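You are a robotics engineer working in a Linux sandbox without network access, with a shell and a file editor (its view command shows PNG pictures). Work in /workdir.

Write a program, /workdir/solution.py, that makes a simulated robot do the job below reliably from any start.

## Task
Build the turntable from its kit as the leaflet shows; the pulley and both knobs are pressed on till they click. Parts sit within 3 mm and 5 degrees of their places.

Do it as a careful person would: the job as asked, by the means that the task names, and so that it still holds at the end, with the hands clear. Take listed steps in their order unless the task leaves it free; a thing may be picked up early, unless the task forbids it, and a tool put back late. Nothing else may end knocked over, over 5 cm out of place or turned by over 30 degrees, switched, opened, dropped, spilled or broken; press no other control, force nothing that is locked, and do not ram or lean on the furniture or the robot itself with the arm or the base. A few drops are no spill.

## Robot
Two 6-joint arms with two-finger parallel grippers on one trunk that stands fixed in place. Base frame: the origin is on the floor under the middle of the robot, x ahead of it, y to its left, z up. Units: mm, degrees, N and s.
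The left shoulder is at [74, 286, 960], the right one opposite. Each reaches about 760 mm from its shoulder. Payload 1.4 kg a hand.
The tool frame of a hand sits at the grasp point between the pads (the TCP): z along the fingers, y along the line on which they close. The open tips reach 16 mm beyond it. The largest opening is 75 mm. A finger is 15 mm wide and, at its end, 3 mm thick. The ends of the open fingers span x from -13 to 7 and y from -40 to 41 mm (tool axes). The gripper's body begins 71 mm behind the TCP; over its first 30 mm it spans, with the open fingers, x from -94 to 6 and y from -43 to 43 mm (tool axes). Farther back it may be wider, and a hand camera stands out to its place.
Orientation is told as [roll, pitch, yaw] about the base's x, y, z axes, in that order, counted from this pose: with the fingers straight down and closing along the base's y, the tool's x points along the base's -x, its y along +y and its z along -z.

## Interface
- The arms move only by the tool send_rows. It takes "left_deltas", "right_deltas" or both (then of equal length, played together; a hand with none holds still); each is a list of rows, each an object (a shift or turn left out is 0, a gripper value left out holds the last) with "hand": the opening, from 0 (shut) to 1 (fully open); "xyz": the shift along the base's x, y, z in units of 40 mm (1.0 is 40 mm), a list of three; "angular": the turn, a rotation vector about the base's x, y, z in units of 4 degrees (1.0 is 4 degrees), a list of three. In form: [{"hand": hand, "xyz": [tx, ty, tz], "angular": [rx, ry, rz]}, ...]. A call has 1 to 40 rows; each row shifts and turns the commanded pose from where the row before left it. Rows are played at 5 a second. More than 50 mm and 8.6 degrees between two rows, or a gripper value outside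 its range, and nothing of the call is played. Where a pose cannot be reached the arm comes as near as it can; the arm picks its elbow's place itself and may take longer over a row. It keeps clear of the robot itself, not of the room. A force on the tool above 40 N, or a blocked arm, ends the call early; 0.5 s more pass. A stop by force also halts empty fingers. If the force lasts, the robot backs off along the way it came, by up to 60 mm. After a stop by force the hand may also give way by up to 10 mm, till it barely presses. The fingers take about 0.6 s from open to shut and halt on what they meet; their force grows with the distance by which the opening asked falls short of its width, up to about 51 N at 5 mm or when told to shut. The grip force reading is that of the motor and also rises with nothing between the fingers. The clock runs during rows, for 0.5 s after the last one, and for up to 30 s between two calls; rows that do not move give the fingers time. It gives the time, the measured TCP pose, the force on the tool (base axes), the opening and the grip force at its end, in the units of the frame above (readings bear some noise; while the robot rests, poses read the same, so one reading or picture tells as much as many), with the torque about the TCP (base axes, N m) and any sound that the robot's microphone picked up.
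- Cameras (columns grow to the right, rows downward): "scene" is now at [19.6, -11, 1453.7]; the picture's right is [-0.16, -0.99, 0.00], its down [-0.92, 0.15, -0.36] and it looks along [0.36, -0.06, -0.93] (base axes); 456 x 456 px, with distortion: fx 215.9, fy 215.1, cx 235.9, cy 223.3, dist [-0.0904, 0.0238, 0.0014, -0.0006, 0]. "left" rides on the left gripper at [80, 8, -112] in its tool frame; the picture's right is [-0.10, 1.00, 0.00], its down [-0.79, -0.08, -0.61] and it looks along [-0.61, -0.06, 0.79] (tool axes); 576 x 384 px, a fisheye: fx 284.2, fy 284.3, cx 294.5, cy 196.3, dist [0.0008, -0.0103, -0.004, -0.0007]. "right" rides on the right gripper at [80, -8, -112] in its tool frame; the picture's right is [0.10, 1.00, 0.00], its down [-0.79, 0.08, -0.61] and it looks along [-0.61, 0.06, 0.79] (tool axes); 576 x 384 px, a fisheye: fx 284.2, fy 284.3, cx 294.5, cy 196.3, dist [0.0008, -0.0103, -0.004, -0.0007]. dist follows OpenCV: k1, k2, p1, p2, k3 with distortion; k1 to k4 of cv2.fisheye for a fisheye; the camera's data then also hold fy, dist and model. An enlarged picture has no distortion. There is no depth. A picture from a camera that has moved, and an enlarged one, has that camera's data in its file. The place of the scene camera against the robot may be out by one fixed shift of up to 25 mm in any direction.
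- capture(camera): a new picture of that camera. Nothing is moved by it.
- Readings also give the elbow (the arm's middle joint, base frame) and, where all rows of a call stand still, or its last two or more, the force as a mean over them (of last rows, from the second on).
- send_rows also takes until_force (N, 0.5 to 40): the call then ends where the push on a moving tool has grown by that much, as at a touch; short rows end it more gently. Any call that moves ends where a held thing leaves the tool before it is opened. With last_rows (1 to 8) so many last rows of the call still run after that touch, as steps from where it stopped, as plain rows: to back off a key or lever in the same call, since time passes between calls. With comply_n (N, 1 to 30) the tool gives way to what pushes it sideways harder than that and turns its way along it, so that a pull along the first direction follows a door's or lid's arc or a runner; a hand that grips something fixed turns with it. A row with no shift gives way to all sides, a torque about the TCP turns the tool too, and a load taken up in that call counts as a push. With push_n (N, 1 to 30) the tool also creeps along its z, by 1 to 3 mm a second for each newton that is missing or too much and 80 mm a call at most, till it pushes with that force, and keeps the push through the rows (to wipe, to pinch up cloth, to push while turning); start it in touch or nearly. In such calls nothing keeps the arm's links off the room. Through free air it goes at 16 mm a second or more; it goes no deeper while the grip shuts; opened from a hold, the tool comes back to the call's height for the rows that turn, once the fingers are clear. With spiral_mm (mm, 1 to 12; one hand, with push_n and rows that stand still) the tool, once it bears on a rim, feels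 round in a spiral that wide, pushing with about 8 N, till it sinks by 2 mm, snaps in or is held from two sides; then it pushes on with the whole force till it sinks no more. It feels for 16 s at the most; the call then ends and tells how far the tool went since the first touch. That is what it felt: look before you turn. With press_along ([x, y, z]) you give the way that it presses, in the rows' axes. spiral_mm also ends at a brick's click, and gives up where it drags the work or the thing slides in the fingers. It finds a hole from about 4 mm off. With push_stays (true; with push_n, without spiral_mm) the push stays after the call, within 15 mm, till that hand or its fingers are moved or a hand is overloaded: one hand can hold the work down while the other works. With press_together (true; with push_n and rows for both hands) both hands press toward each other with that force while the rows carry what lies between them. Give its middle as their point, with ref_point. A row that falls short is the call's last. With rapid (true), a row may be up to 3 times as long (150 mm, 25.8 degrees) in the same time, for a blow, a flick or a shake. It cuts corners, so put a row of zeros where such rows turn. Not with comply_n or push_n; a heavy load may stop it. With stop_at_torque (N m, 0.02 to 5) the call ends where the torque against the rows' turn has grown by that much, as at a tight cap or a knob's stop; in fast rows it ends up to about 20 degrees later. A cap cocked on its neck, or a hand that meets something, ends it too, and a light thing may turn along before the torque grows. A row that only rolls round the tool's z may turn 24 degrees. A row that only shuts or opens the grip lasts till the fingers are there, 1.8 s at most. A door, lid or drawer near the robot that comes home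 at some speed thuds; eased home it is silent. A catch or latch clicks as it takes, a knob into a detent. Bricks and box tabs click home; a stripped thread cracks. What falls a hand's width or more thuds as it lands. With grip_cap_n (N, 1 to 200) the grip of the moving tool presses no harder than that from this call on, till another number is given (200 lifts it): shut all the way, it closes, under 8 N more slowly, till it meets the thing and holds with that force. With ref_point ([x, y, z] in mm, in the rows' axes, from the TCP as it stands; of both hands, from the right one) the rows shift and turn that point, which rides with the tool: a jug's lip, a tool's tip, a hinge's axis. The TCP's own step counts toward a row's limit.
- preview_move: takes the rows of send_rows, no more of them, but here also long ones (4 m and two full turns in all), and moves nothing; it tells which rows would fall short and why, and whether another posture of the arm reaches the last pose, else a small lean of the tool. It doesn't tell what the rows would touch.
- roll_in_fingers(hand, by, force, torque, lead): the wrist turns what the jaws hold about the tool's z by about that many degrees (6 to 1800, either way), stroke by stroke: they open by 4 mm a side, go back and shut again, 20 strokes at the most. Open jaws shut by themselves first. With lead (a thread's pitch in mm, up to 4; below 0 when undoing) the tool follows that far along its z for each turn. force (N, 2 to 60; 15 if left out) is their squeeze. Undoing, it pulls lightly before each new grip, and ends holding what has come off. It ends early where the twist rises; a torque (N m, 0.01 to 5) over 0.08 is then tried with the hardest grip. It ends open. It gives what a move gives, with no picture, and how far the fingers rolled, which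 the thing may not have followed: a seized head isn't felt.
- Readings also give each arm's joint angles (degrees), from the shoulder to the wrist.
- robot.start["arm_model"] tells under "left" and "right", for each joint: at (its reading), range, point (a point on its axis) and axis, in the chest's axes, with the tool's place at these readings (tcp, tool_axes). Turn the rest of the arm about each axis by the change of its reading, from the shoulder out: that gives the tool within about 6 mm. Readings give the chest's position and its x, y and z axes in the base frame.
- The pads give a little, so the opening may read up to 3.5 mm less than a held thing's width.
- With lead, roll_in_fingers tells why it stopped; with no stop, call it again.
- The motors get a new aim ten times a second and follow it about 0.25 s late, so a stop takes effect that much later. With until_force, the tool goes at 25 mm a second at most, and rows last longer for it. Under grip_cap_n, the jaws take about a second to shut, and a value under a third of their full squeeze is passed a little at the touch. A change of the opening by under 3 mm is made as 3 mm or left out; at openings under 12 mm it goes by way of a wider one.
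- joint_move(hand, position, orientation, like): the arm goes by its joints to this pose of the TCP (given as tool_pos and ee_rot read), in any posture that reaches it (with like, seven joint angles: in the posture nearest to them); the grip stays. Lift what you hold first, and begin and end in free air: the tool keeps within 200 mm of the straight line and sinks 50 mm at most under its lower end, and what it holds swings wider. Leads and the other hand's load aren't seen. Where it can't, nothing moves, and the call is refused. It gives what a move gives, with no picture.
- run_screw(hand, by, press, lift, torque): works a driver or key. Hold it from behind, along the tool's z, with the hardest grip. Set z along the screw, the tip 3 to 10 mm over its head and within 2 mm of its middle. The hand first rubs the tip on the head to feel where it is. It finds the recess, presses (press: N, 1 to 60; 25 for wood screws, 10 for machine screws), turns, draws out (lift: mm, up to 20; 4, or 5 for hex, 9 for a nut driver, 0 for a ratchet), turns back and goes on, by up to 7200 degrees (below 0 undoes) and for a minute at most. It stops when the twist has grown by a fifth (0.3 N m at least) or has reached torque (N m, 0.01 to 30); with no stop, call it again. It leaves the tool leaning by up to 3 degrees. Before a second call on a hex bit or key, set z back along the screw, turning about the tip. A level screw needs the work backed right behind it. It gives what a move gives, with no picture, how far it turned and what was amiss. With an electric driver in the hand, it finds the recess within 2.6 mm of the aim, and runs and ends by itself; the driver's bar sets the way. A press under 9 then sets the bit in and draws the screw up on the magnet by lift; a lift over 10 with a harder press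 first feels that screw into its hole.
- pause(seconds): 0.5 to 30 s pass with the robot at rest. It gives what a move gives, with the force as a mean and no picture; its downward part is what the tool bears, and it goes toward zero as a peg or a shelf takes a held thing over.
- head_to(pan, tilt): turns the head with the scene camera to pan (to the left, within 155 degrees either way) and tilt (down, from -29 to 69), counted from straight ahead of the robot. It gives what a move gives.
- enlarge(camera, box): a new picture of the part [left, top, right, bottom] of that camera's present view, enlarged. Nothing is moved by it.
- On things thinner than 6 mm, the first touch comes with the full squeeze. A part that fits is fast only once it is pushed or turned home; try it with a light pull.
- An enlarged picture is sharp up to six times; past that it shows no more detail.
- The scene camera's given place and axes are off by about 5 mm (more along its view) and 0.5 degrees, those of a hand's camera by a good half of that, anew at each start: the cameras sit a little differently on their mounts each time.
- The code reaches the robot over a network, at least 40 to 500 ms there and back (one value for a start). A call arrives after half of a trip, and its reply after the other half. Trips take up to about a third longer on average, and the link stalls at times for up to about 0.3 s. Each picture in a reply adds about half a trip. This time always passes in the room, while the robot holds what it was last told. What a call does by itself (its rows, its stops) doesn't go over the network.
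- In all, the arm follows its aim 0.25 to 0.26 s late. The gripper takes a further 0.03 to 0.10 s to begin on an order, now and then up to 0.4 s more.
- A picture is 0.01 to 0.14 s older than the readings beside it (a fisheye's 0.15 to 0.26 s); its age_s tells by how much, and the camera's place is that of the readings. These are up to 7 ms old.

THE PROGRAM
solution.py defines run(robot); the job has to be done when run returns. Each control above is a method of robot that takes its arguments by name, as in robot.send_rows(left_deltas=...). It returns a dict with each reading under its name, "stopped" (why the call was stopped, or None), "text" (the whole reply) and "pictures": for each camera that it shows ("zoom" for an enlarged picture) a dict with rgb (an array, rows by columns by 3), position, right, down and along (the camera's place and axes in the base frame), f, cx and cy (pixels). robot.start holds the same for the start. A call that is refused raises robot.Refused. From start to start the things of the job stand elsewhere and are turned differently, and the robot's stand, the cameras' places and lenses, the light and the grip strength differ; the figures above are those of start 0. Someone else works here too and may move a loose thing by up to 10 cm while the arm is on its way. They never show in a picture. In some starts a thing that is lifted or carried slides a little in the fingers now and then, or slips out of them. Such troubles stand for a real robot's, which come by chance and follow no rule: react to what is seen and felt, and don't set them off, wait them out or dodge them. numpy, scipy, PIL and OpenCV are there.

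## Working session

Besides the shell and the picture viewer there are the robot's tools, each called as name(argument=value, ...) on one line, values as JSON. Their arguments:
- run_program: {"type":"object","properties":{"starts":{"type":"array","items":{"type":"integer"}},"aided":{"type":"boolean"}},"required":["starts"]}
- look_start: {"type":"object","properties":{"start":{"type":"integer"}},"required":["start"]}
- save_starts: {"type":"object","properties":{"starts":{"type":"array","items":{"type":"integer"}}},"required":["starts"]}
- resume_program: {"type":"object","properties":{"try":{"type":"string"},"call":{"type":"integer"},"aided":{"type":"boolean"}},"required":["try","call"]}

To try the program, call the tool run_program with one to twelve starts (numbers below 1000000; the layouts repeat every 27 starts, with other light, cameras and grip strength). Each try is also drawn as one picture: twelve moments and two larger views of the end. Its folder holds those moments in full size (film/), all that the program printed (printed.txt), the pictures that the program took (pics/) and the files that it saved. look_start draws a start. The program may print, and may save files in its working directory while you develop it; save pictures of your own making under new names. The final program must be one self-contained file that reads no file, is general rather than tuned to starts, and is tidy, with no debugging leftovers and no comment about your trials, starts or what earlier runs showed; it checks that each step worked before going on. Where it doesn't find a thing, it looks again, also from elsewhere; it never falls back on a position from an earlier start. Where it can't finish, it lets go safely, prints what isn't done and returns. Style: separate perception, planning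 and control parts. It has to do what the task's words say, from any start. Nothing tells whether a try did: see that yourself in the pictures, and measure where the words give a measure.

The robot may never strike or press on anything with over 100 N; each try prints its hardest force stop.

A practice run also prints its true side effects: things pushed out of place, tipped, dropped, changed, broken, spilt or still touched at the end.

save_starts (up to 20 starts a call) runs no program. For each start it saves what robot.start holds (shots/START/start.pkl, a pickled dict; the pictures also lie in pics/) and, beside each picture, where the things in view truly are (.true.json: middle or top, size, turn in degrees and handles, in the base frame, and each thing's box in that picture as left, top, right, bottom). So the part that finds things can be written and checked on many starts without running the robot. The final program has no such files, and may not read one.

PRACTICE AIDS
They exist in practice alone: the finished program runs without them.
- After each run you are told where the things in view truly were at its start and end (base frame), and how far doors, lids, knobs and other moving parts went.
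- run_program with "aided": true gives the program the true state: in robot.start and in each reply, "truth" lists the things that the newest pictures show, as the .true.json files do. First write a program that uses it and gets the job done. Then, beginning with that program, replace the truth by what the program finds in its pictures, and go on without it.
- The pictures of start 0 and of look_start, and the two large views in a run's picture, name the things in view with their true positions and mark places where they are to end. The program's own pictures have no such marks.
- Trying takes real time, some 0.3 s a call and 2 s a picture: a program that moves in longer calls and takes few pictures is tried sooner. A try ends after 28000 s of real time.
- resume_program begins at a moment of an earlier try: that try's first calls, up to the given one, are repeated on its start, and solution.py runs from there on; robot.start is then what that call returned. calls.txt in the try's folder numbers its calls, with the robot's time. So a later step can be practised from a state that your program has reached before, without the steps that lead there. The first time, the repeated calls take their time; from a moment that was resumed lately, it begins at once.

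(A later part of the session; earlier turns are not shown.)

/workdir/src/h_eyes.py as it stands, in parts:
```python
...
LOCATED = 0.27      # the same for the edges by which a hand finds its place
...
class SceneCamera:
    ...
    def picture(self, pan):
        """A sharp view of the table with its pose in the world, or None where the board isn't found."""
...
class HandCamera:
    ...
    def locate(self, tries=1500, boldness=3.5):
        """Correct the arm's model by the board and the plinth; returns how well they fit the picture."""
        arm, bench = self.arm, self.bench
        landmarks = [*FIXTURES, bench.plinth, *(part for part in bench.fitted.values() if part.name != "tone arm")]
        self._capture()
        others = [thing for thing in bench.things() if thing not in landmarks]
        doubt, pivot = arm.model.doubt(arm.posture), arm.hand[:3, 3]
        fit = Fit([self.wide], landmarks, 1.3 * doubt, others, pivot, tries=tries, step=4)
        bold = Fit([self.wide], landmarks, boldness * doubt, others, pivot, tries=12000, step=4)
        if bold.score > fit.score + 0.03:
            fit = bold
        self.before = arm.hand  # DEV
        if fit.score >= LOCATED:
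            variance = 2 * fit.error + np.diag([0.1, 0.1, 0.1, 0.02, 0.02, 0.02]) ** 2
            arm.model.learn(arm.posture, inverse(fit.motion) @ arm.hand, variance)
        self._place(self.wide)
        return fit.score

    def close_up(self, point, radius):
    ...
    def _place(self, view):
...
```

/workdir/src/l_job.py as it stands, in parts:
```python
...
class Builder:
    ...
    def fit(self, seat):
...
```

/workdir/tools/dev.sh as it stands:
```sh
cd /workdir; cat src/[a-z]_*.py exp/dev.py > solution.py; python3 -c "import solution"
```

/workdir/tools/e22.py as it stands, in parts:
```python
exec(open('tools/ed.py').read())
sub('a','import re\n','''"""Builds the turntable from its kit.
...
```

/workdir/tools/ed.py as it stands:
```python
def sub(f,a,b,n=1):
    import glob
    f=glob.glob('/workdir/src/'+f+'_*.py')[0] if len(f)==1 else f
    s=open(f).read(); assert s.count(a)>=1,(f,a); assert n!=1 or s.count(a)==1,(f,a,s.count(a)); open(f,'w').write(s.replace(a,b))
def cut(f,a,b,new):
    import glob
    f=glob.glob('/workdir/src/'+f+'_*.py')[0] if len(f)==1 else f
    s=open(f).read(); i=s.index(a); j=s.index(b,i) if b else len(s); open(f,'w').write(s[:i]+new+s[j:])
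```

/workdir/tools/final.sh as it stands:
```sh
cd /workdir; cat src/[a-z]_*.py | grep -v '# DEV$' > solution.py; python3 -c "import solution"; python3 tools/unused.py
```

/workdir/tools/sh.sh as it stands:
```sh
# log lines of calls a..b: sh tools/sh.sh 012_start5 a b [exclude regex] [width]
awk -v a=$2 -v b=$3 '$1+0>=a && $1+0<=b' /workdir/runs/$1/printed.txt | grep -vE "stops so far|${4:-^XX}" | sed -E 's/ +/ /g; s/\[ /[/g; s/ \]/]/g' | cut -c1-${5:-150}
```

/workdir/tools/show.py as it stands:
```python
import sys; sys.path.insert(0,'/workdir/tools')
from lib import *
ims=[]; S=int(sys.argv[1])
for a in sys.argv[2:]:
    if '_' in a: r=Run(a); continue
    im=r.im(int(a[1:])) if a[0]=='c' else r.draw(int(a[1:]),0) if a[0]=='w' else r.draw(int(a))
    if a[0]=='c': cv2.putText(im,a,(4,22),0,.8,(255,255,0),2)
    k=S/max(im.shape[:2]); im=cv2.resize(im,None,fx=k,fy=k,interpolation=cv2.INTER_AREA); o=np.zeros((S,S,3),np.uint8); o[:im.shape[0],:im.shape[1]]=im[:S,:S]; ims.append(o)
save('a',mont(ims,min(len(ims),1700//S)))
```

View /workdir/v/a.png

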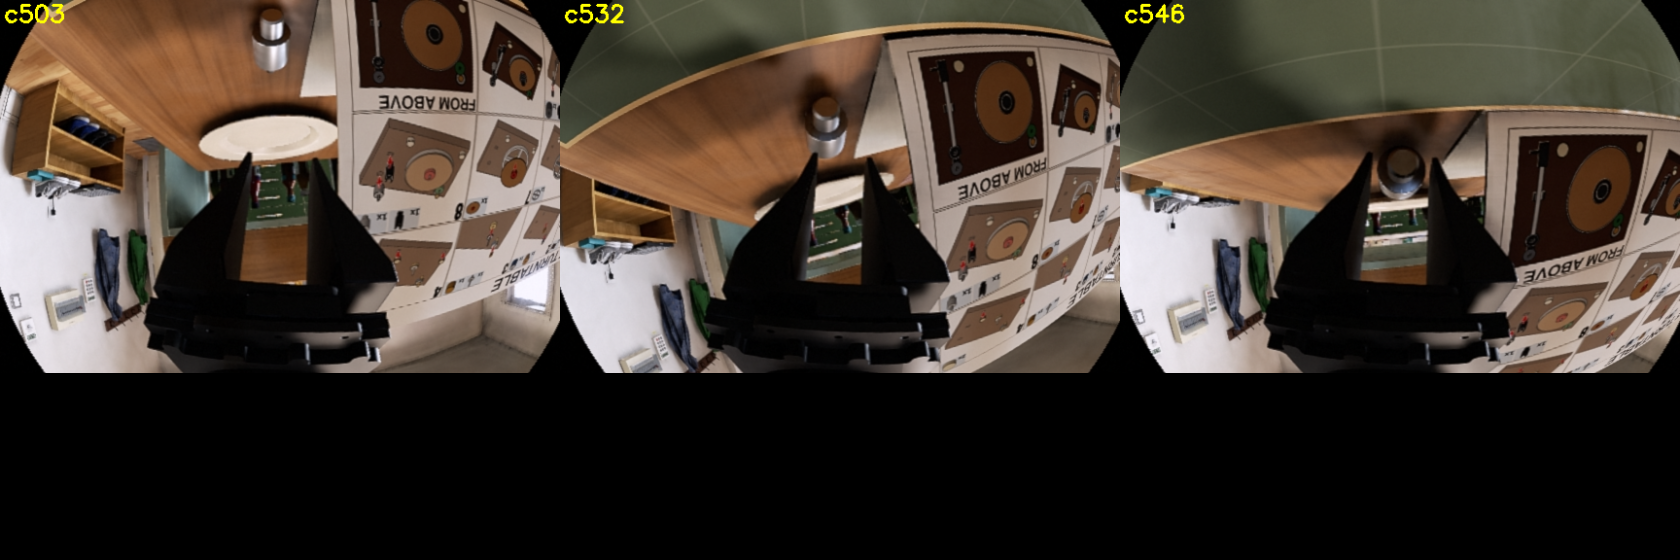

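```bash
cd /workdir && grep -n "^LOCATED\|^MADE_OUT\|^GRAZING" src/*.py && python3 - <<'EOF'
exec(open('tools/ed.py').read())
sub('h','''"""Correct the arm's model by the board and the plinth; returns how well they fit the picture."""''','''"""Correct the arm's model by the board and the plinth; returns how well they fit, as far as they are in view."""''')
sub('h','''        self._place(self.wide)
        return fit.score
''','''        self._place(self.wide)
        return fit.score if fit.count > 30 else LOCATED
''')
EOF
sh tools/final.sh; sed -n 1,115p src/h_eyes.py
```

```text
src/h_eyes.py:7:MADE_OUT = 0.4      # the least share of a part's edges that a close-up has to bear out
src/h_eyes.py:8:LOCATED = 0.27      # the same for the edges by which a hand finds its place
src/h_eyes.py:10:GRAZING = 0.4       # a ray that falls by less than this share tells little by where it meets a level top
long 1413 121
2620 lines


# ============================================================================
# Perception: the robot's cameras, and what is known of the bench
# ============================================================================

MADE_OUT = 0.4      # the least share of a part's edges that a close-up has to bear out
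LOCATED = 0.27      # the same for the edges by which a hand finds its place
PITCH_BLACK = 3.4   # a tone
GRAZING = 0.4       # a ray that falls by less than this share tells little by where it meets a level top


class Bench:
    """What is known of the things on the table."""

    def __init__(self):
        self.plinth = self.leaflet = self.trunk = None
        self.loose, self.refuted, self.lost = [], [], []
        self.fitted = {}

    def things(self, but=None):
        return [t for t in (*FIXTURES, self.leaflet, self.plinth, *self.fitted.values(), *self.loose) if t is not but]

    def obstacles(self, but=None):
        return [TABLE, BEYOND, self.trunk] + self.things(but)[1:]

    def host(self, seat):
        return self.plinth if seat.host == "plinth" else self.fitted[seat.host]

    def place_of(self, seat, host=None):
        point = apply((host or self.host(seat)).pose, (*seat.at, 0))
        return pose(self.plinth.pose[:3, :3], (*point[:2], seat.home))

    def missing(self):
        """The kinds of the parts that are still to be fitted and whose places aren't known."""
        kinds = [seat.kind for seat in BUILD_ORDER if seat.label not in self.fitted]
        for part in self.loose:
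            kinds.remove(part.name)
        return kinds

    def guesses(self):
        """The loose parts that may yet turn out to be of another kind."""
        return [part for part in self.loose if part.name in LOOK_ALIKE and not part.confirmed]

    def hidden_share(self, part, eye):
        """How much of a part lies behind other things."""
        points = apply(part.pose, part.shape.hull)
        return np.any([thing.hides(eye, points, -0.3) for thing in self.things(part)[1:]], 0).mean()

    def refute(self, part):
        """Give up a guess, unless a close look has borne it out before."""
        if not part.confirmed:
            self.loose.remove(part)
            self.refuted.append(part)

    def move_plinth(self, plinth):
        for part in self.fitted.values():
            part.pose = plinth.pose @ inverse(self.plinth.pose) @ part.pose
        self.plinth = plinth


class SceneCamera:
    """Takes stock of the whole table."""

    TILE = 0.36     # the side of an enlarged picture, as a share of the focal length

    def __init__(self, robot, bench):
        self.robot, self.bench = robot, bench
        self.base = None        # the robot's base frame in the world

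    def picture(self, pan):
        """A sharp view of the table with its pose in the world, or None where the board isn't found."""
        self.robot.head_to(pan=pan, tilt=69)
        wide = View(self.robot.capture(camera="scene")["pictures"]["scene"])
        find_board(wide)
        view = stitch([View(self.robot.enlarge(camera="scene", box=box)["pictures"]["zoom"])
                       for box in self._boxes(wide)])
        view.pose = wide.pose
        for _ in range(4):
            if locate_camera([view], FIXTURES, spread(4, 0.5, 10), np.zeros(3), step=10, tries=6000).score > 0.55:
                break
        fit = locate_camera([view], FIXTURES, spread(2, 0.3), np.zeros(3), step=6)
        return view if fit.score > 0.3 else None

    def _boxes(self, wide):
        corners = [(x, y, z) for x in TABLE_AREA[:, 0] for y in 1.04 * TABLE_AREA[:, 1] for z in (TABLE_Z, 40)]
        local = apply(inverse(wide.pose), corners)
        flat = local[:, :2] / local[:, 2:]
        low, high, half = flat.min(0), flat.max(0), self.TILE / 2
        counts = np.ceil((high - low) / (0.96 * self.TILE)).astype(int)
        for y, x in product(*(np.linspace(low[k] + half, high[k] - half, counts[k]) for k in (1, 0))):
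            sides = wide.pixels_of(np.array([(x - half, y, 1), (x, y - half, 1), (x + half, y, 1), (x, y + half, 1)]))
            yield np.clip(sides[range(4), [0, 1, 0, 1]], 0, (wide.width, wide.height) * 2).tolist()

    def survey(self, pan=0):
        """Find the plinth and the loose parts anew; returns whether the plinth was found."""
        bench, view = self.bench, self.picture(pan)
        search = view and Search(view)
        plinth = search and search.plinth(bench.plinth, bench.fitted.values())
        if not plinth:
            return False
        seen = view.pose @ inverse(view.told)
        upright = turn(Z, yaw_of(seen))
        self.base = pose(upright, -upright @ (*inverse(seen)[:2, 3], BOARD_HEIGHT))
        self.eye = view.eye
        self.view = view  # DEV
        bench.move_plinth(plinth)
        bench.leaflet = find_leaflet(view)
        before, bench.loose = bench.loose, []
        in_holder = Thing(SHAPES["rest"], pose(turn(Z, 90), (*REST_HOLDER, 0)), "rest")
        bench.loose = search.parts(bench.missing(), bench.things(), before + [in_holder], bench.refuted)
        bench.lost = [part for part in before if all(norm(part.middle - found.middle) > 15 for found in bench.loose)]
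        return True
```

```bash
cd /workdir && python3 - <<'EOF'
exec(open('tools/ed.py').read())
sub('h','returns how well they fit, as far as they are in view."""','returns how well they fit, if they are in view."""')
EOF
sh tools/final.sh; cp -r src bak/src_030 && sh tools/dev.sh
```

```text
2620 lines
```

run_program(starts=[125,127,128,129,130,131,132,134,135,145,146,160])

```text
start 125: the program ran to its end; ended at 939 s after 751 calls; force stops 0; side effects: none; picture: runs/030_start125/film.png
truly, at the start (base frame, mm): turntable plinth middle [495.0, 82.0, 797.0], turned 84.0 degrees; brass bearing middle [497.0, -231.0, 774.0], turned -132.0 degrees; steel spindle middle [581.0, -265.0, 793.0], turned 88.0 degrees; spoked platter middle [443.0, 408.0, 766.0], turned 172.0 degrees; cork mat middle [704.0, 400.0, 766.0], turned -176.0 degrees; record weight middle [367.0, -359.0, 772.0], turned -54.0 degrees; blue motor middle [673.0, -85.0, 782.0], turned -56.0 degrees; idler wheel middle [647.0, -394.0, 763.0], turned 81.0 degrees; arm pillar middle [395.0, -266.0, 796.0], turned 54.0 degrees; arm rest middle [550.0, -220.0, 793.0], turned -90.0 degrees; tone arm middle [636.0, -253.0, 771.0], turned 0.0 degrees; counterweight ring middle [358.0, -133.0, 766.0], turned 50.0 degrees; brass pulley middle [454.0, -162.0, 767.0], turned 103.0 degrees; cream knob middle [444.0, -354.0, 767.0], turned 37.0 degrees; cream knob middle [501.0, -285.0, 767.0], turned -30.0 degrees; turntable kit board middle [535.0, 50.0, 766.0], turned -90.0 degrees
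truly, at the end (base frame, mm): turntable plinth middle [495.0, 82.0, 797.0], turned 84.0 degrees; spoked platter middle [505.0, 47.0, 822.0], turned -96.0 degrees; cork mat middle [505.0, 46.0, 836.0], turned 128.0 degrees; record weight middle [504.0, 46.0, 857.0], turned -19.0 degrees; blue motor middle [400.0, -19.0, 804.0], turned -52.0 degrees; idler wheel middle [426.0, -18.0, 822.0], turned 146.0 degrees; arm pillar middle [445.0, 196.0, 818.0], turned 69.0 degrees; arm rest middle [526.0, 187.0, 815.0], turned -95.0 degrees; tone arm middle [509.0, 196.0, 845.0], turned 84.0 degrees; counterweight ring middle [414.0, 199.0, 846.0], turned 154.0 degrees; brass pulley middle [400.0, -19.0, 823.0], turned 88.0 degrees; cream knob middle [594.0, 145.0, 809.0], turned 101.0 degrees; cream knob middle [574.0, -54.0, 809.0], turned -46.0 degrees

start 127: the program ran to its end; ended at 835 s after 653 calls; force stops 0; side effects: none; picture: runs/030_start127/film.png
truly, at the start (base frame, mm): turntable plinth middle [411.0, -40.0, 797.0], turned -90.0 degrees; brass bearing middle [246.0, -213.0, 774.0], turned 9.0 degrees; steel spindle middle [588.0, -383.0, 793.0], turned -50.0 degrees; spoked platter middle [340.0, 240.0, 766.0], turned 20.0 degrees; cork mat middle [573.0, 292.0, 766.0], turned -103.0 degrees; record weight middle [362.0, -399.0, 772.0], turned 119.0 degrees; blue motor middle [533.0, -527.0, 766.0], turned -9.0 degrees; idler wheel middle [588.0, -303.0, 764.0], turned 77.0 degrees; arm pillar middle [561.0, 29.0, 796.0], turned -97.0 degrees; arm rest middle [444.0, -311.0, 793.0], turned -90.0 degrees; tone arm middle [530.0, -344.0, 771.0], turned 0.0 degrees; counterweight ring middle [295.0, -419.0, 766.0],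 turned 155.0 degrees; cream knob middle [323.0, -473.0, 767.0], turned 35.0 degrees; cream knob middle [578.0, -196.0, 767.0], turned 18.0 degrees; turntable kit board middle [431.0, -41.0, 766.0], turned -90.0 degrees
truly, at the end (base frame, mm): turntable plinth middle [411.0, -40.0, 797.0], turned -90.0 degrees; steel spindle middle [400.0, -5.0, 823.0], turned -1.0 degrees; spoked platter middle [400.0, -6.0, 822.0], turned -90.0 degrees; cork mat middle [400.0, -6.0, 836.0], turned -53.0 degrees; record weight middle [399.0, -5.0, 857.0], turned 179.0 degrees; blue motor middle [497.0, 69.0, 804.0], turned 86.0 degrees; idler wheel middle [472.0, 67.0, 822.0], turned 67.0 degrees; arm pillar middle [473.0, -148.0, 818.0], turned -117.0 degrees; arm rest middle [390.0, -148.0, 815.0], turned -90.0 degrees; tone arm middle [410.0, -154.0, 845.0], turned -90.0 degrees; counterweight ring middle [505.0, -148.0, 846.0], turned 113.0 degrees; brass pulley middle [497.0, 69.0, 823.0], turned 96.0 degrees; cream knob middle [320.0, 88.0, 809.0], turned 84.0 degrees; cream knob middle [319.0, -112.0, 809.0], turned 68.0 degrees

start 128: the program ran to its end; ended at 1399 s after 930 calls; force stops 0; side effects: none; picture: runs/030_start128/film.png
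truly, at the start (base frame, mm): turntable plinth middle [483.0, 136.0, 797.0], turned -97.0 degrees; brass bearing middle [437.0, -222.0, 774.0], turned 156.0 degrees; steel spindle middle [394.0, -333.0, 793.0], turned 98.0 degrees; spoked platter middle [395.0, 400.0, 766.0], turned -90.0 degrees; cork mat middle [637.0, 438.0, 766.0], turned -58.0 degrees; record weight middle [355.0, -250.0, 772.0], turned -90.0 degrees; blue motor middle [486.0, -327.0, 782.0], turned 165.0 degrees; idler wheel middle [286.0, -216.0, 761.0], turned -96.0 degrees; arm pillar middle [365.0, -108.0, 796.0], turned -170.0 degrees; arm rest middle [500.0, -170.0, 793.0], turned -90.0 degrees; tone arm middle [586.0, -203.0, 771.0], turned 0.0 degrees; counterweight ring middle [289.0, -270.0, 763.0], turned 109.0 degrees; brass pulley middle [318.0, -360.0, 758.0], turned 175.0 degrees; cream knob middle [286.0, -105.0, 763.0], turned 129.0 degrees; cream knob middle [684.0, -195.0, 763.0], turned 176.0 degrees; turntable kit board middle [485.0, 100.0, 766.0], turned -90.0 degrees
truly, at the end (base frame, mm): turntable plinth middle [483.0, 136.0, 797.0], turned -97.0 degrees; spoked platter middle [476.0, 171.0, 822.0], turned 172.0 degrees; cork mat middle [475.0, 171.0, 836.0], turned -86.0 degrees; record weight middle [476.0, 172.0, 857.0], turned -58.0 degrees; blue motor middle [581.0, 234.0, 804.0], turned -143.0 degrees; idler wheel middle [556.0, 234.0, 822.0], turned 36.0 degrees; arm pillar middle [530.0, 21.0, 818.0], turned -138.0 degrees; arm rest middle [448.0, 31.0, 815.0], turned -98.0 degrees; tone arm middle [466.0, 24.0, 845.0], turned -98.0 degrees; counterweight ring middle [560.0, 17.0, 846.0], turned -127.0 degrees; brass pulley middle [581.0, 234.0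, 823.0], turned -96.0 degrees; cream knob middle [408.0, 275.0, 809.0], turned -66.0 degrees; cream knob middle [382.0, 77.0, 809.0], turned -170.0 degrees

start 129: the program ran to its end; ended at 1207 s after 812 calls; force stops 0; side effects: none; picture: runs/030_start129/film.png
truly, at the start (base frame, mm): turntable plinth middle [392.0, 38.0, 797.0], turned -93.0 degrees; brass bearing middle [642.0, -158.0, 774.0], turned 150.0 degrees; steel spindle middle [331.0, -240.0, 770.0], turned -106.0 degrees; spoked platter middle [387.0, 369.0, 766.0], turned 178.0 degrees; cork mat middle [650.0, 302.0, 766.0], turned -120.0 degrees; record weight middle [496.0, -355.0, 772.0], turned 116.0 degrees; blue motor middle [359.0, -336.0, 782.0], turned 176.0 degrees; idler wheel middle [323.0, -445.0, 763.0], turned -30.0 degrees; arm pillar middle [631.0, -68.0, 796.0], turned -64.0 degrees; arm rest middle [500.0, -270.0, 793.0], turned -90.0 degrees; tone arm middle [586.0, -303.0, 771.0], turned 0.0 degrees; counterweight ring middle [561.0, -448.0, 762.0], turned 124.0 degrees; cream knob middle [511.0, -145.0, 767.0], turned 100.0 degrees; cream knob middle [302.0, -161.0, 767.0], turned 165.0 degrees; turntable kit board middle [485.0, 0.0, 766.0], turned -90.0 degrees
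truly, at the end (base frame, mm): turntable plinth middle [392.0, 38.0, 797.0], turned -93.0 degrees; steel spindle middle [382.0, 73.0, 823.0], turned 5.0 degrees; spoked platter middle [382.0, 73.0, 822.0], turned 87.0 degrees; cork mat middle [382.0, 73.0, 836.0], turned -163.0 degrees; record weight middle [382.0, 74.0, 857.0], turned 144.0 degrees; blue motor middle [482.0, 144.0, 804.0], turned 153.0 degrees; idler wheel middle [457.0, 142.0, 822.0], turned 62.0 degrees; arm pillar middle [449.0, -72.0, 818.0], turned -57.0 degrees; arm rest middle [367.0, -69.0, 815.0], turned -93.0 degrees; tone arm middle [385.0, -76.0, 845.0], turned -92.0 degrees; counterweight ring middle [480.0, -73.0, 846.0], turned -153.0 degrees; brass pulley middle [482.0, 144.0, 823.0], turned -15.0 degrees; cream knob middle [297.0, -30.0, 809.0], turned -42.0 degrees; cream knob middle [306.0, 170.0, 809.0], turned -58.0 degrees

start 130: the program ran to its end; ended at 1436 s after 815 calls; force stops 0; side effects: none; picture: runs/030_start130/film.png
truly, at the start (base frame, mm): turntable plinth middle [412.0, -4.0, 797.0], turned -90.0 degrees; brass bearing middle [582.0, -273.0, 774.0], turned -88.0 degrees; steel spindle middle [277.0, -166.0, 770.0], turned -100.0 degrees; spoked platter middle [341.0, 296.0, 766.0], turned -90.0 degrees; cork mat middle [552.0, 317.0, 766.0], turned 148.0 degrees; record weight middle [282.0, -369.0, 772.0], turned 82.0 degrees; blue motor middle [385.0, -403.0, 782.0], turned -121.0 degrees; idler wheel middle [612.0, -354.0, 764.0], turned 117.0 degrees; arm pillar middle [561.0, -93.0, 796.0], turned 118.0 degrees; arm rest middle [449.0, -274.0, 793.0], turned -90.0 degrees; tone arm middle [535.0, -306.0, 771.0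], turned 0.0 degrees; counterweight ring middle [565.0, -146.0, 766.0], turned 30.0 degrees; brass pulley middle [248.0, -260.0, 767.0], turned -165.0 degrees; cream knob middle [304.0, -428.0, 767.0], turned -43.0 degrees; cream knob middle [369.0, -334.0, 767.0], turned 145.0 degrees; turntable kit board middle [432.0, -4.0, 766.0], turned -90.0 degrees
truly, at the end (base frame, mm): turntable plinth middle [412.0, -4.0, 797.0], turned -90.0 degrees; steel spindle middle [401.0, 31.0, 823.0], turned -84.0 degrees; spoked platter middle [401.0, 31.0, 822.0], turned -180.0 degrees; cork mat middle [401.0, 31.0, 836.0], turned -112.0 degrees; record weight middle [400.0, 31.0, 857.0], turned 140.0 degrees; idler wheel middle [472.0, 103.0, 822.0], turned 117.0 degrees; arm pillar middle [475.0, -111.0, 818.0], turned 119.0 degrees; arm rest middle [393.0, -112.0, 815.0], turned -90.0 degrees; tone arm middle [412.0, -118.0, 845.0], turned -89.0 degrees; counterweight ring middle [507.0, -110.0, 846.0], turned 31.0 degrees; brass pulley middle [496.0, 106.0, 823.0], turned -85.0 degrees; cream knob middle [321.0, -76.0, 809.0], turned 37.0 degrees; cream knob middle [320.0, 124.0, 809.0], turned 105.0 degrees

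start 131: the program ran to its end; ended at 1647 s after 989 calls; force stops 0; side effects: none; picture: runs/030_start131/film.png
truly, at the start (base frame, mm): turntable plinth middle [455.0, 52.0, 797.0], turned -10.0 degrees; brass bearing middle [323.0, -423.0, 774.0], turned -130.0 degrees; steel spindle middle [456.0, -216.0, 793.0], turned 12.0 degrees; spoked platter middle [395.0, 300.0, 766.0], turned -90.0 degrees; cork mat middle [634.0, 329.0, 766.0], turned -13.0 degrees; record weight middle [447.0, -347.0, 772.0], turned -156.0 degrees; blue motor middle [313.0, -219.0, 782.0], turned -178.0 degrees; idler wheel middle [483.0, -153.0, 764.0], turned -29.0 degrees; arm pillar middle [439.0, -417.0, 796.0], turned 176.0 degrees; arm rest middle [500.0, -270.0, 793.0], turned -90.0 degrees; tone arm middle [586.0, -303.0, 771.0], turned 0.0 degrees; counterweight ring middle [335.0, -150.0, 766.0], turned -136.0 degrees; brass pulley middle [379.0, -434.0, 767.0], turned 130.0 degrees; cream knob middle [463.0, -285.0, 767.0], turned -98.0 degrees; cream knob middle [407.0, -159.0, 767.0], turned 118.0 degrees; turntable kit board middle [485.0, 0.0, 766.0], turned -90.0 degrees
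truly, at the end (base frame, mm): turntable plinth middle [455.0, 52.0, 797.0], turned -10.0 degrees; spoked platter middle [419.0, 46.0, 822.0], turned 169.0 degrees; cork mat middle [419.0, 46.0, 836.0], turned -54.0 degrees; record weight middle [419.0, 46.0, 857.0], turned -107.0 degrees; blue motor middle [362.0, 155.0, 804.0], turned 95.0 degrees; idler wheel middle [360.0, 130.0, 822.0], turned -72.0 degrees; arm pillar middle [572.0, 95.0, 818.0], turned 165.0 degrees; arm rest middle [558.0, 14.0, 815.0], turned -10.0 degrees; tone arm middle [568.0, 31.0, 845.0], turned -10.0 degrees; counterweight ring middle [333.0, -147.0, 766.0], turned -143.0 degrees; brass pulley middle [362.0, 155.0, 823.0], turned -110.0 degrees; cream knob middle [510.0, -51.0, 809.0], turned -65.0 degrees; cream knob middle [313.0, -16.0, 809.0], turned 108.0 degrees

start 132: the program ran to its end; ended at 898 s after 737 calls; force stops 0; side effects: none; picture: runs/030_start132/film.png
truly, at the start (base frame, mm): turntable plinth middle [515.0, 50.0, 797.0], turned -90.0 degrees; brass bearing middle [378.0, -375.0, 774.0], turned -137.0 degrees; steel spindle middle [369.0, -187.0, 793.0], turned -120.0 degrees; spoked platter middle [445.0, 350.0, 766.0], turned -90.0 degrees; cork mat middle [700.0, 382.0, 766.0], turned -140.0 degrees; record weight middle [339.0, -94.0, 771.0], turned 15.0 degrees; blue motor middle [486.0, -276.0, 782.0], turned 141.0 degrees; idler wheel middle [380.0, -285.0, 764.0], turned -150.0 degrees; arm pillar middle [371.0, -27.0, 796.0], turned -95.0 degrees; arm rest middle [550.0, -220.0, 793.0], turned -90.0 degrees; tone arm middle [636.0, -253.0, 771.0], turned 0.0 degrees; counterweight ring middle [430.0, -382.0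, 766.0], turned -103.0 degrees; cream knob middle [556.0, -400.0, 763.0], turned -77.0 degrees; cream knob middle [466.0, -141.0, 767.0], turned 49.0 degrees; turntable kit board middle [535.0, 50.0, 766.0], turned -90.0 degrees
truly, at the end (base frame, mm): turntable plinth middle [515.0, 50.0, 797.0], turned -90.0 degrees; spoked platter middle [503.0, 85.0, 822.0], turned 1.0 degrees; cork mat middle [504.0, 84.0, 836.0], turned -180.0 degrees; record weight middle [504.0, 84.0, 857.0], turned 132.0 degrees; blue motor middle [600.0, 159.0, 804.0], turned 171.0 degrees; idler wheel middle [575.0, 157.0, 822.0], turned -90.0 degrees; arm pillar middle [578.0, -58.0, 818.0], turned -75.0 degrees; arm rest middle [494.0, -58.0, 815.0], turned -91.0 degrees; tone arm middle [517.0, -65.0, 850.0], turned -89.0 degrees; counterweight ring middle [611.0, -56.0, 844.0], turned -101.0 degrees; brass pulley middle [600.0, 159.0, 823.0], turned 139.0 degrees; cream knob middle [423.0, 178.0, 809.0], turned 73.0 degrees; cream knob middle [423.0, -22.0, 809.0], turned 80.0 degrees

start 134: the program ran to its end; ended at 1014 s after 752 calls; force stops 0; side effects: none; picture: runs/030_start134/film.png
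truly, at the start (base frame, mm): turntable plinth middle [515.0, 100.0, 797.0], turned -90.0 degrees; brass bearing middle [355.0, -132.0, 774.0], turned 60.0 degrees; steel spindle middle [352.0, 161.0, 793.0], turned -165.0 degrees; spoked platter middle [445.0, 400.0, 766.0], turned -90.0 degrees; cork mat middle [660.0, 415.0, 766.0], turned -163.0 degrees; record weight middle [350.0, -7.0, 772.0], turned -7.0 degrees; blue motor middle [554.0, -268.0, 782.0], turned 160.0 degrees; idler wheel middle [501.0, -351.0, 761.0], turned 90.0 degrees; arm pillar middle [683.0, -124.0, 796.0], turned -171.0 degrees; arm rest middle [550.0, -170.0, 793.0], turned -90.0 degrees; tone arm middle [636.0, -203.0, 771.0], turned 0.0 degrees; counterweight ring middle [595.0, -349.0, 762.0], turned -16.0 degrees; brass pulley middle [672.0, -1.0, 767.0], turned -95.0 degrees; cream knob middle [696.0, -252.0, 767.0], turned -87.0 degrees; cream knob middle [410.0, -290.0, 767.0], turned 132.0 degrees; turntable kit board middle [535.0, 100.0, 766.0], turned -90.0 degrees
truly, at the end (base frame, mm): turntable plinth middle [515.0, 100.0, 797.0], turned -90.0 degrees; spoked platter middle [503.0, 134.0, 822.0], turned 0.0 degrees; cork mat middle [503.0, 134.0, 836.0], turned 157.0 degrees; record weight middle [503.0, 134.0, 857.0], turned 63.0 degrees; blue motor middle [600.0, 210.0, 804.0], turned -119.0 degrees; idler wheel middle [575.0, 207.0, 822.0], turned -120.0 degrees; arm pillar middle [577.0, -8.0, 818.0], turned -170.0 degrees; arm rest middle [495.0, -9.0, 815.0], turned -90.0 degrees; tone arm middle [514.0, -16.0, 845.0], turned -88.0 degrees; counterweight ring middle [608.0, -6.0, 846.0], turned 88.0 degrees; brass pulley middle [600.0, 210.0, 823.0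], turned -52.0 degrees; cream knob middle [423.0, 28.0, 809.0], turned -37.0 degrees; cream knob middle [423.0, 228.0, 809.0], turned 152.0 degrees

start 135: the program ran to its end; ended at 851 s after 663 calls; force stops 0; side effects: none; picture: runs/030_start135/film.png
truly, at the start (base frame, mm): turntable plinth middle [415.0, -50.0, 797.0], turned -90.0 degrees; brass bearing middle [266.0, -79.0, 774.0], turned 109.0 degrees; steel spindle middle [363.0, -488.0, 793.0], turned -41.0 degrees; spoked platter middle [345.0, 250.0, 766.0], turned -90.0 degrees; cork mat middle [597.0, 272.0, 766.0], turned -176.0 degrees; record weight middle [303.0, -277.0, 772.0], turned 92.0 degrees; blue motor middle [593.0, -129.0, 782.0], turned 33.0 degrees; idler wheel middle [470.0, -474.0, 764.0], turned 28.0 degrees; arm pillar middle [358.0, -238.0, 796.0], turned 12.0 degrees; arm rest middle [450.0, -320.0, 793.0], turned -90.0 degrees; tone arm middle [536.0, -353.0, 771.0], turned 0.0 degrees; counterweight ring middle [591.0, -256.0, 766.0], turned 155.0 degrees; brass pulley middle [409.0, -369.0, 767.0], turned -46.0 degrees; cream knob middle [251.0, -184.0, 767.0], turned -123.0 degrees; cream knob middle [488.0, -344.0, 767.0], turned -62.0 degrees; turntable kit board middle [435.0, -50.0, 766.0], turned -90.0 degrees
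truly, at the end (base frame, mm): turntable plinth middle [415.0, -50.0, 797.0], turned -90.0 degrees; steel spindle middle [403.0, -15.0, 823.0], turned -21.0 degrees; spoked platter middle [403.0, -16.0, 822.0], turned -180.0 degrees; cork mat middle [404.0, -15.0, 836.0], turned 144.0 degrees; record weight middle [404.0, -16.0, 857.0], turned 52.0 degrees; blue motor middle [500.0, 59.0, 804.0], turned 43.0 degrees; idler wheel middle [475.0, 57.0, 822.0], turned 158.0 degrees; arm pillar middle [477.0, -158.0, 818.0], turned 74.0 degrees; arm rest middle [395.0, -158.0, 815.0], turned -90.0 degrees; tone arm middle [415.0, -164.0, 845.0], turned -90.0 degrees; counterweight ring middle [509.0, -159.0, 846.0], turned 145.0 degrees; brass pulley middle [500.0, 59.0, 823.0], turned -56.0 degrees; cream knob middle [323.0, 78.0, 809.0], turned 158.0 degrees; cream knob middle [323.0, -122.0, 809.0], turned -22.0 degrees

start 145: the program ran to its end; ended at 995 s after 675 calls; force stops 0; side effects: none; picture: runs/030_start145/film.png
truly, at the start (base frame, mm): turntable plinth middle [465.0, 50.0, 797.0], turned -90.0 degrees; brass bearing middle [335.0, -268.0, 774.0], turned -119.0 degrees; steel spindle middle [429.0, -256.0, 793.0], turned 93.0 degrees; spoked platter middle [395.0, 350.0, 766.0], turned -90.0 degrees; cork mat middle [609.0, 381.0, 766.0], turned 41.0 degrees; record weight middle [349.0, -370.0, 772.0], turned -26.0 degrees; blue motor middle [633.0, 54.0, 782.0], turned -157.0 degrees; idler wheel middle [428.0, -149.0, 764.0], turned 56.0 degrees; arm pillar middle [760.0, -244.0, 764.0], turned -92.0 degrees; arm rest middle [500.0, -220.0, 793.0], turned -90.0 degrees; tone arm middle [586.0, -253.0, 771.0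], turned 0.0 degrees; counterweight ring middle [340.0, -132.0, 766.0], turned 168.0 degrees; brass pulley middle [532.0, -353.0, 767.0], turned 157.0 degrees; cream knob middle [309.0, -212.0, 767.0], turned -40.0 degrees; cream knob middle [658.0, -106.0, 767.0], turned 85.0 degrees; turntable kit board middle [485.0, 50.0, 766.0], turned -90.0 degrees
truly, at the end (base frame, mm): turntable plinth middle [465.0, 50.0, 797.0], turned -90.0 degrees; steel spindle middle [453.0, 85.0, 823.0], turned 120.0 degrees; spoked platter middle [453.0, 84.0, 822.0], turned 180.0 degrees; cork mat middle [453.0, 85.0, 836.0], turned -8.0 degrees; record weight middle [452.0, 85.0, 857.0], turned 34.0 degrees; blue motor middle [550.0, 160.0, 804.0], turned -137.0 degrees; idler wheel middle [525.0, 157.0, 822.0], turned 86.0 degrees; arm pillar middle [527.0, -58.0, 818.0], turned 15.0 degrees; arm rest middle [445.0, -58.0, 815.0], turned -90.0 degrees; tone arm middle [464.0, -64.0, 845.0], turned -89.0 degrees; counterweight ring middle [559.0, -57.0, 846.0], turned 135.0 degrees; brass pulley middle [550.0, 160.0, 823.0], turned 128.0 degrees; cream knob middle [373.0, 178.0, 809.0], turned 30.0 degrees; cream knob middle [373.0, -22.0, 809.0], turned 103.0 degrees

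start 146: the program ran to its end; ended at 1119 s after 751 calls; force stops 0; side effects: none; picture: runs/030_start146/film.png
truly, at the start (base frame, mm): turntable plinth middle [415.0, -100.0, 797.0], turned -90.0 degrees; brass bearing middle [254.0, 8.0, 774.0], turned -135.0 degrees; steel spindle middle [453.0, -545.0, 784.0], turned -114.0 degrees; spoked platter middle [345.0, 200.0, 766.0], turned -90.0 degrees; cork mat middle [609.0, 246.0, 766.0], turned -95.0 degrees; record weight middle [274.0, -497.0, 772.0], turned 74.0 degrees; blue motor middle [267.0, -193.0, 782.0], turned 166.0 degrees; idler wheel middle [329.0, -303.0, 764.0], turned -81.0 degrees; arm pillar middle [302.0, -429.0, 796.0], turned -28.0 degrees; arm rest middle [450.0, -370.0, 793.0], turned -90.0 degrees; tone arm middle [536.0, -403.0, 771.0], turned 0.0 degrees; counterweight ring middle [566.0, -267.0, 766.0], turned 11.0 degrees; brass pulley middle [390.0, -327.0, 767.0], turned 158.0 degrees; cream knob middle [257.0, -281.0, 767.0], turned -175.0 degrees; cream knob middle [541.0, -558.0, 762.0], turned 158.0 degrees; turntable kit board middle [435.0, -100.0, 766.0], turned -90.0 degrees
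truly, at the end (base frame, mm): turntable plinth middle [415.0, -100.0, 797.0], turned -90.0 degrees; steel spindle middle [402.0, -65.0, 823.0], turned -69.0 degrees; spoked platter middle [402.0, -66.0, 822.0], turned 180.0 degrees; cork mat middle [402.0, -66.0, 836.0], turned 6.0 degrees; record weight middle [402.0, -66.0, 857.0], turned 138.0 degrees; blue motor middle [500.0, 10.0, 804.0], turned -114.0 degrees; idler wheel middle [475.0, 7.0, 822.0], turned 98.0 degrees; arm pillar middle [477.0, -208.0, 818.0], turned -17.0 degrees; arm rest middle [395.0, -208.0, 815.0], turned -90.0 degrees; tone arm middle [414.0, -213.0, 845.0], turned -91.0 degrees; counterweight ring middle [509.0, -209.0, 846.0], turned -12.0 degrees; brass pulley middle [500.0, 10.0, 823.0], turned 138.0 degrees; cream knob middle [323.0, 28.0, 809.0], turned -62.0 degrees; cream knob middle [323.0, -172.0, 809.0], turned -77.0 degrees

start 160: the program ran to its end; ended at 923 s after 740 calls; force stops 0; side effects: none; picture: runs/030_start160/film.png
truly, at the start (base frame, mm): turntable plinth middle [465.0, 50.0, 797.0], turned -90.0 degrees; brass bearing middle [299.0, 83.0, 774.0], turned 133.0 degrees; steel spindle middle [344.0, -375.0, 793.0], turned -31.0 degrees; spoked platter middle [395.0, 350.0, 766.0], turned -90.0 degrees; cork mat middle [585.0, 374.0, 766.0], turned 96.0 degrees; record weight middle [312.0, -283.0, 772.0], turned 9.0 degrees; blue motor middle [637.0, -143.0, 782.0], turned -76.0 degrees; idler wheel middle [297.0, -106.0, 764.0], turned 108.0 degrees; arm pillar middle [439.0, -226.0, 796.0], turned 166.0 degrees; arm rest middle [500.0, -220.0, 793.0], turned -90.0 degrees; tone arm middle [596.0, -288.0, 771.0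], turned -154.0 degrees; counterweight ring middle [285.0, -196.0, 762.0], turned 176.0 degrees; brass pulley middle [275.0, -168.0, 757.0], turned 92.0 degrees; cream knob middle [348.0, -157.0, 767.0], turned -63.0 degrees; cream knob middle [414.0, -147.0, 767.0], turned 118.0 degrees; turntable kit board middle [485.0, 50.0, 766.0], turned -90.0 degrees
truly, at the end (base frame, mm): turntable plinth middle [465.0, 50.0, 797.0], turned -90.0 degrees; spoked platter middle [452.0, 84.0, 822.0], turned 180.0 degrees; cork mat middle [453.0, 84.0, 836.0], turned 63.0 degrees; record weight middle [453.0, 85.0, 857.0], turned 118.0 degrees; idler wheel middle [525.0, 157.0, 822.0], turned 118.0 degrees; arm pillar middle [527.0, -57.0, 818.0], turned -173.0 degrees; arm rest middle [445.0, -58.0, 815.0], turned -90.0 degrees; tone arm middle [464.0, -63.0, 845.0], turned -90.0 degrees; counterweight ring middle [559.0, -57.0, 846.0], turned -53.0 degrees; brass pulley middle [550.0, 159.0, 823.0], turned 123.0 degrees; cream knob middle [373.0, 178.0, 809.0], turned 87.0 degrees; cream knob middle [373.0, -22.0, 809.0], turned 168.0 degrees
```

```bash
cd /workdir; n=$(grep "check weight" runs/030_start132/printed.txt | tail -1 | awk '{print $1}'); sh tools/sh.sh 030_start132 $n 740 'loc |track|kinds|held' 140; echo; n=$(grep "check weight" runs/030_start131/printed.txt | tail -1 | awk '{print $1}'); sh tools/sh.sh 030_start131 $n 990 'loc |track|kinds|held|lower|lined|next' 130 | head -60
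```

```text
 699 839 check weight True #1127 0.63/497 [0.8 -0.1 -1.1] 0.3
 699 839 leg ring right [6.9 -0. 19.3] ax[-35. 0.] lean 35 cost 4.6 b 0 0.1s
 703 856 inspect True #1130 0.80,0.80,0.77/243 ring [-104.6 -432.1 0.] t0.0
 703 856 leg ring right [6.9 -0. 19.3] ax[-35. 0.] lean 35 cost 4.0 b 0 0.1s
 710 863 grip 24.0 52.1 [7.2 -0. 19.5] ax[-35.2 0.1]
 713 865 next [73. -108.1 80.5] t0.0 lean 35 True 0.0s
 719 873 seat #1151 0.61/314 [72.9 -107.3 80.5] [-0.1 0.8]
 722 875 lined [-0.6 0.4 0.2] [-0.2 0.3 0.2] 2
 725 878 lower to 12.3 at [-0.3 0.4 10.] [0.2 -0.1 -0.1] F [1.3 1.4 -1.] 
 726 880 lower to 5.2 at [0.9 0.5 5.5] [0.2 -0.1 -0.2] F [-0.9 -0.5 0.1] 
 727 881 lower to 0.3 at [-0. -0.1 -0.5] [0.1 -0.1 -0.3] F [0.1 0.2 0.4] 
 728 883 lower to -4.5 at [3.1 1.2 -2.6] [0.3 -0.7 -0.2] F [1.1 0.8 1.6] 
 735 888 check ring True #1166 0.81/269 [2.3 2. -1.8] 3.6
 737 898 cpu 143

 730 892 check weight True #981 0.67/497 [0.3 -0.2 -0.7] 0.2
 730 892 leg ring left [6. 0. 19.9] ax[-30. 0.] lean 33 cost 4.7 b 0 0.1s
 736 916 inspect True #984 0.83,0.83,0.82/243 ring [-149.7 -150. 0.] t0.0
 736 916 leg ring left [6. 0. 19.9] ax[-30. 0.] lean 30 cost 4.1 b 0 0.1s
 743 923 grip 23.2 56.9 [6.1 -0.1 20.4] ax[-30.1 0.3]
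 748 928 SETBACK the ring slipped out of the fingers
 764 944 survey True 2s [266.9 292. 0.] t0.0 -90.0 ring [-152 -147 8] t2 0.79 MISSING []
 764 944 leg ring left [-7.5 -0. 12.2] ax[70. 0.] lean 68 cost inf b 2 30.8s
 764 944 SETBACK the ring can't be gripped where it seems to be
 776 976 survey True 2s [266.7 291.9 0.] t0.0 -90.0 ring [57 -54 7] t2 0.73 MISSING []
 776 976 leg ring left [-7.5 -0. 12.2] ax[70. 0.] lean 72 cost inf b 2 30.8s
 776 976 SETBACK the ring can't be gripped where it seems to be
 788 1008 survey True 2s [266.8 291.8 0.] t0.0 -90.0 ring [-152 -147 8] t3 0.67 MISSING []
 788 1008 leg ring left [-7.5 -0. 12.2] ax[70. 0.] lean 67 cost inf b 2 30.2s
 788 1008 SETBACK the ring can't be gripped where it seems to be
 800 1040 survey True 5s [266.9 291.9 0.] t0.0 -90.0 ring [-153 -16 8] t3 0.76 MISSING []
 800 1040 leg ring left [-7.5 -0. 12.2] ax[70. 0.] lean 72 cost inf b 2 29.9s
 800 1040 SETBACK the ring can't be gripped where it seems to be
 812 1072 survey True 5s [266.9 291.8 0.] t0.0 -90.0 ring [-153 -16 8] t3 0.62 MISSING []
 812 1072 leg ring left [-7.5 -0. 12.2] ax[70. 0.] lean 71 cost inf b 2 30.3s
 812 1072 SETBACK the ring can't be gripped where it seems to be
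 824 1104 survey True 5s [266.9 292. 0.] t0.0 -90.0 ring [57 -54 8] t2 0.60 MISSING []
 824 1104 leg ring left [-7.5 -0. 12.2] ax[70. 0.] lean 70 cost inf b 2 29.8s
 824 1104 SETBACK the ring can't be gripped where it seems to be
 836 1136 survey True 5s [266.8 291.9 0.] t0.0 -90.0 ring [-153 -147 8] t3 0.53 MISSING []
 836 1136 leg ring left [-7.5 -0. 12.2] ax[70. 0.] lean 68 cost inf b 2 30.8s
 836 1136 SETBACK the ring can't be gripped where it seems to be
 848 1169 survey True 5s [266.9 291.9 0.] t0.0 -90.0 ring [-153 -16 8] t3 0.51 MISSING []
 848 1169 leg ring left [-7.5 -0. 12.2] ax[70. 0.] lean 71 cost inf b 2 29.7s
 848 1169 SETBACK the ring can't be gripped where it seems to be
 860 1201 survey True 5s [266.9 292. 0.] t0.0 -90.0 ring [-1 55 14] t42 0.49 MISSING []
 860 1201 leg ring left [-7.5 -0. 12.2] ax[70. 0.] lean 111 cost inf b 2 29.3s
 860 1201 SETBACK the ring can't be gripped where it seems to be
 872 1233 survey True 5s [266.9 292. 0.] t0.0 -90.0 ring [157 106 8] t5 0.51 MISSING []
 872 1233 leg ring left [-7.5 -0. 12.2] ax[70. 0.] lean 72 cost inf b 2 30.5s
 872 1233 SETBACK the ring can't be gripped where it seems to be
 884 1265 survey True 2s [263.7 215.3 0.] t0.0 -90.0 ring [-151 -128 8] t7 0.65 MISSING []
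 884 1265 leg ring left [-7.5 -0. 12.2] ax[70. 0.] lean 75 cost inf b 2 29.3s
 884 1265 SETBACK the ring can't be gripped where it seems to be
 896 1297 survey True 5s [266.9 291.7 0.] t0.0 -90.0 ring [56 -54 8] t3 0.46 MISSING []
 896 1297 leg ring left [-7.5 -0. 12.2] ax[70. 0.] lean 73 cost inf b 2 31.1s
 896 1297 SETBACK the ring can't be gripped where it seems to be
 908 1329 survey True 5s [266.9 292. 0.] t0.0 -90.0 MISSING ['ring']
 912 1346 SEARCH [-146. -75. 6.] 2s MISSING ['ring']
 915 1355 SEARCH [244. 357. 46.] 3s MISSING ['ring']
 918 1363 SEARCH [10. -15. 6.] 2s MISSING ['ring']
 922 1378 SEARCH [232. 219. 46.] 3s MISSING ['ring']
 925 1386 SEARCH [232. 447. 26.] 3s MISSING ['ring']
 928 1392 SEARCH [106. 129. 26.] 3s MISSING ['ring']
 932 1408 SEARCH [-152. -243. 6.] 2s MISSING ['ring']
 935 1415 SEARCH [106. -159. 6.] 3s MISSING ['ring']
 939 1433 SEARCH [-86. 93. 6.] 2s MISSING ['ring']
 943 1449 SEARCH [106. 309. 26.] 2s MISSING ['ring']
 947 1464 SEARCH [-146. 285. 6.] 2s MISSING ['ring']
 951 1479 SEARCH [-110. -411. 6.] 2s MISSING ['ring']
 954 1485 SEARCH [70. -411. 6.] 2s MISSING ['ring']
 958 1498 SEARCH [226. -363. 6.] 2s MISSING ['ring']
 962 1513 SEARCH [-26. 405. 6.] 2s MISSING ['ring']
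 966 1528 SEARCH [4. 237. 6.] 2s MISSING ['ring']
 970 1543 SEARCH [154. -15. 6.] 2s MISSING ['ring']
```

```bash
cd /workdir && ls runs/030_start132/film | tail -4; grep -n "def plinth" -A42 src/g_find.py; OMP_NUM_THREADS=1 python3 tools/show.py 560 030_start132 c723 c729 c734
```

```text
08_512s.png
09_643s.png
10_838s.png
11_898s.png
280:    def plinth(self, last=None, fitted=()):
281-        """The plinth. Parts that were fitted to it where it last stood hide too much of it to tell its front."""
282-        deck = Shape([block(DECK_SIZE, 10, DECK_Z, "wood", rims=TOP)])
283-        guesses = [shifted(where @ pose(turn(Z, yaw)), shift * X)
284-                   for where, yaw, shift in product(self.scan(deck, standing_poses("plinth"), 2), (0, 180), (0, 16))]
285-        if fitted:
286-            guesses = [where for where in guesses if angle_of(where @ inverse(last.pose)) < 90]
287-        best = (0.45, None)
288-        for where in guesses + ([last.pose] if last else []):
289-            thing = Thing(PLINTH, where, "plinth")
290-            for doubt in (spread(6, 0, 0, 1.5), spread(2, 0, 0, 0.7)):
291-                covers = [part.moved(thing.pose @ inverse(last.pose)) for part in fitted]
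292-                fit = Fit([self.view], [thing], doubt, covers, tries=1000, step=2.5)
293-                thing = thing.moved(fit.motion)
294-            best = best_of([best, (fit.score, thing)])
295-        print("   plinth", round(best[0], 2))  # DEV
296-        return best[1]
297-
298-    def parts(self, kinds, known, guesses, refuted, least=LIKELY):
299-        """As many as can be found of the listed parts, standing ones first; the guesses get some credit."""
300-        known, wanted, found = list(known), list(kinds), []
301-        weighed = [(merit + 0.05, thing) for merit, thing in (self.weigh(guess, known, refuted) for guess in guesses)]
302-        for poses, count, enough in ((standing_poses, 3, 0.62), (any_poses, 12, least)):
303-            for thing in known[1:]:
304-                self.explain(thing)
305-            for kind in sorted(set(wanted)):
306-                places = self.scan(SHAPES[kind], poses(kind), count + wanted.count(kind) - 1)
307-                ways = [self.weigh(Thing(SHAPES[kind], where, kind), known, refuted) for where in places]
308-                if ways and poses is any_poses:
309-                    ways.append(self.weigh_all_ways(best_of(ways)[1], known, refuted))
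310-                weighed += ways
311-            self.weighed = weighed  # DEV
312-            for merit, thing in sorted(weighed, key=lambda entry: -entry[0] - 0.001 * entry[1].shape.radius):
313-                if merit > enough and thing.name in wanted and all(overlap(thing, k) < 2.5 for k in known[2:]):
314-                    wanted.remove(thing.name)
315-                    thing.seen_from, thing.merit = self.view.eye, merit
316-                    known.append(thing)
317-                    found.append(thing)
318-        return foundTraceback (most recent call last):
  File "/workdir/tools/show.py", line 6, in <module>
    im=r.im(int(a[1:])) if a[0]=='c' else r.draw(int(a[1:]),0) if a[0]=='w' else r.draw(int(a))
       ~~~~^^^^^^^^^^^^
  File "/workdir/tools/lib.py", line 51, in im
    def im(s,c): return cv2.imread(s.pic[c])[...,::-1].copy()
                                   ~~~~~^^^
KeyError: 723
```

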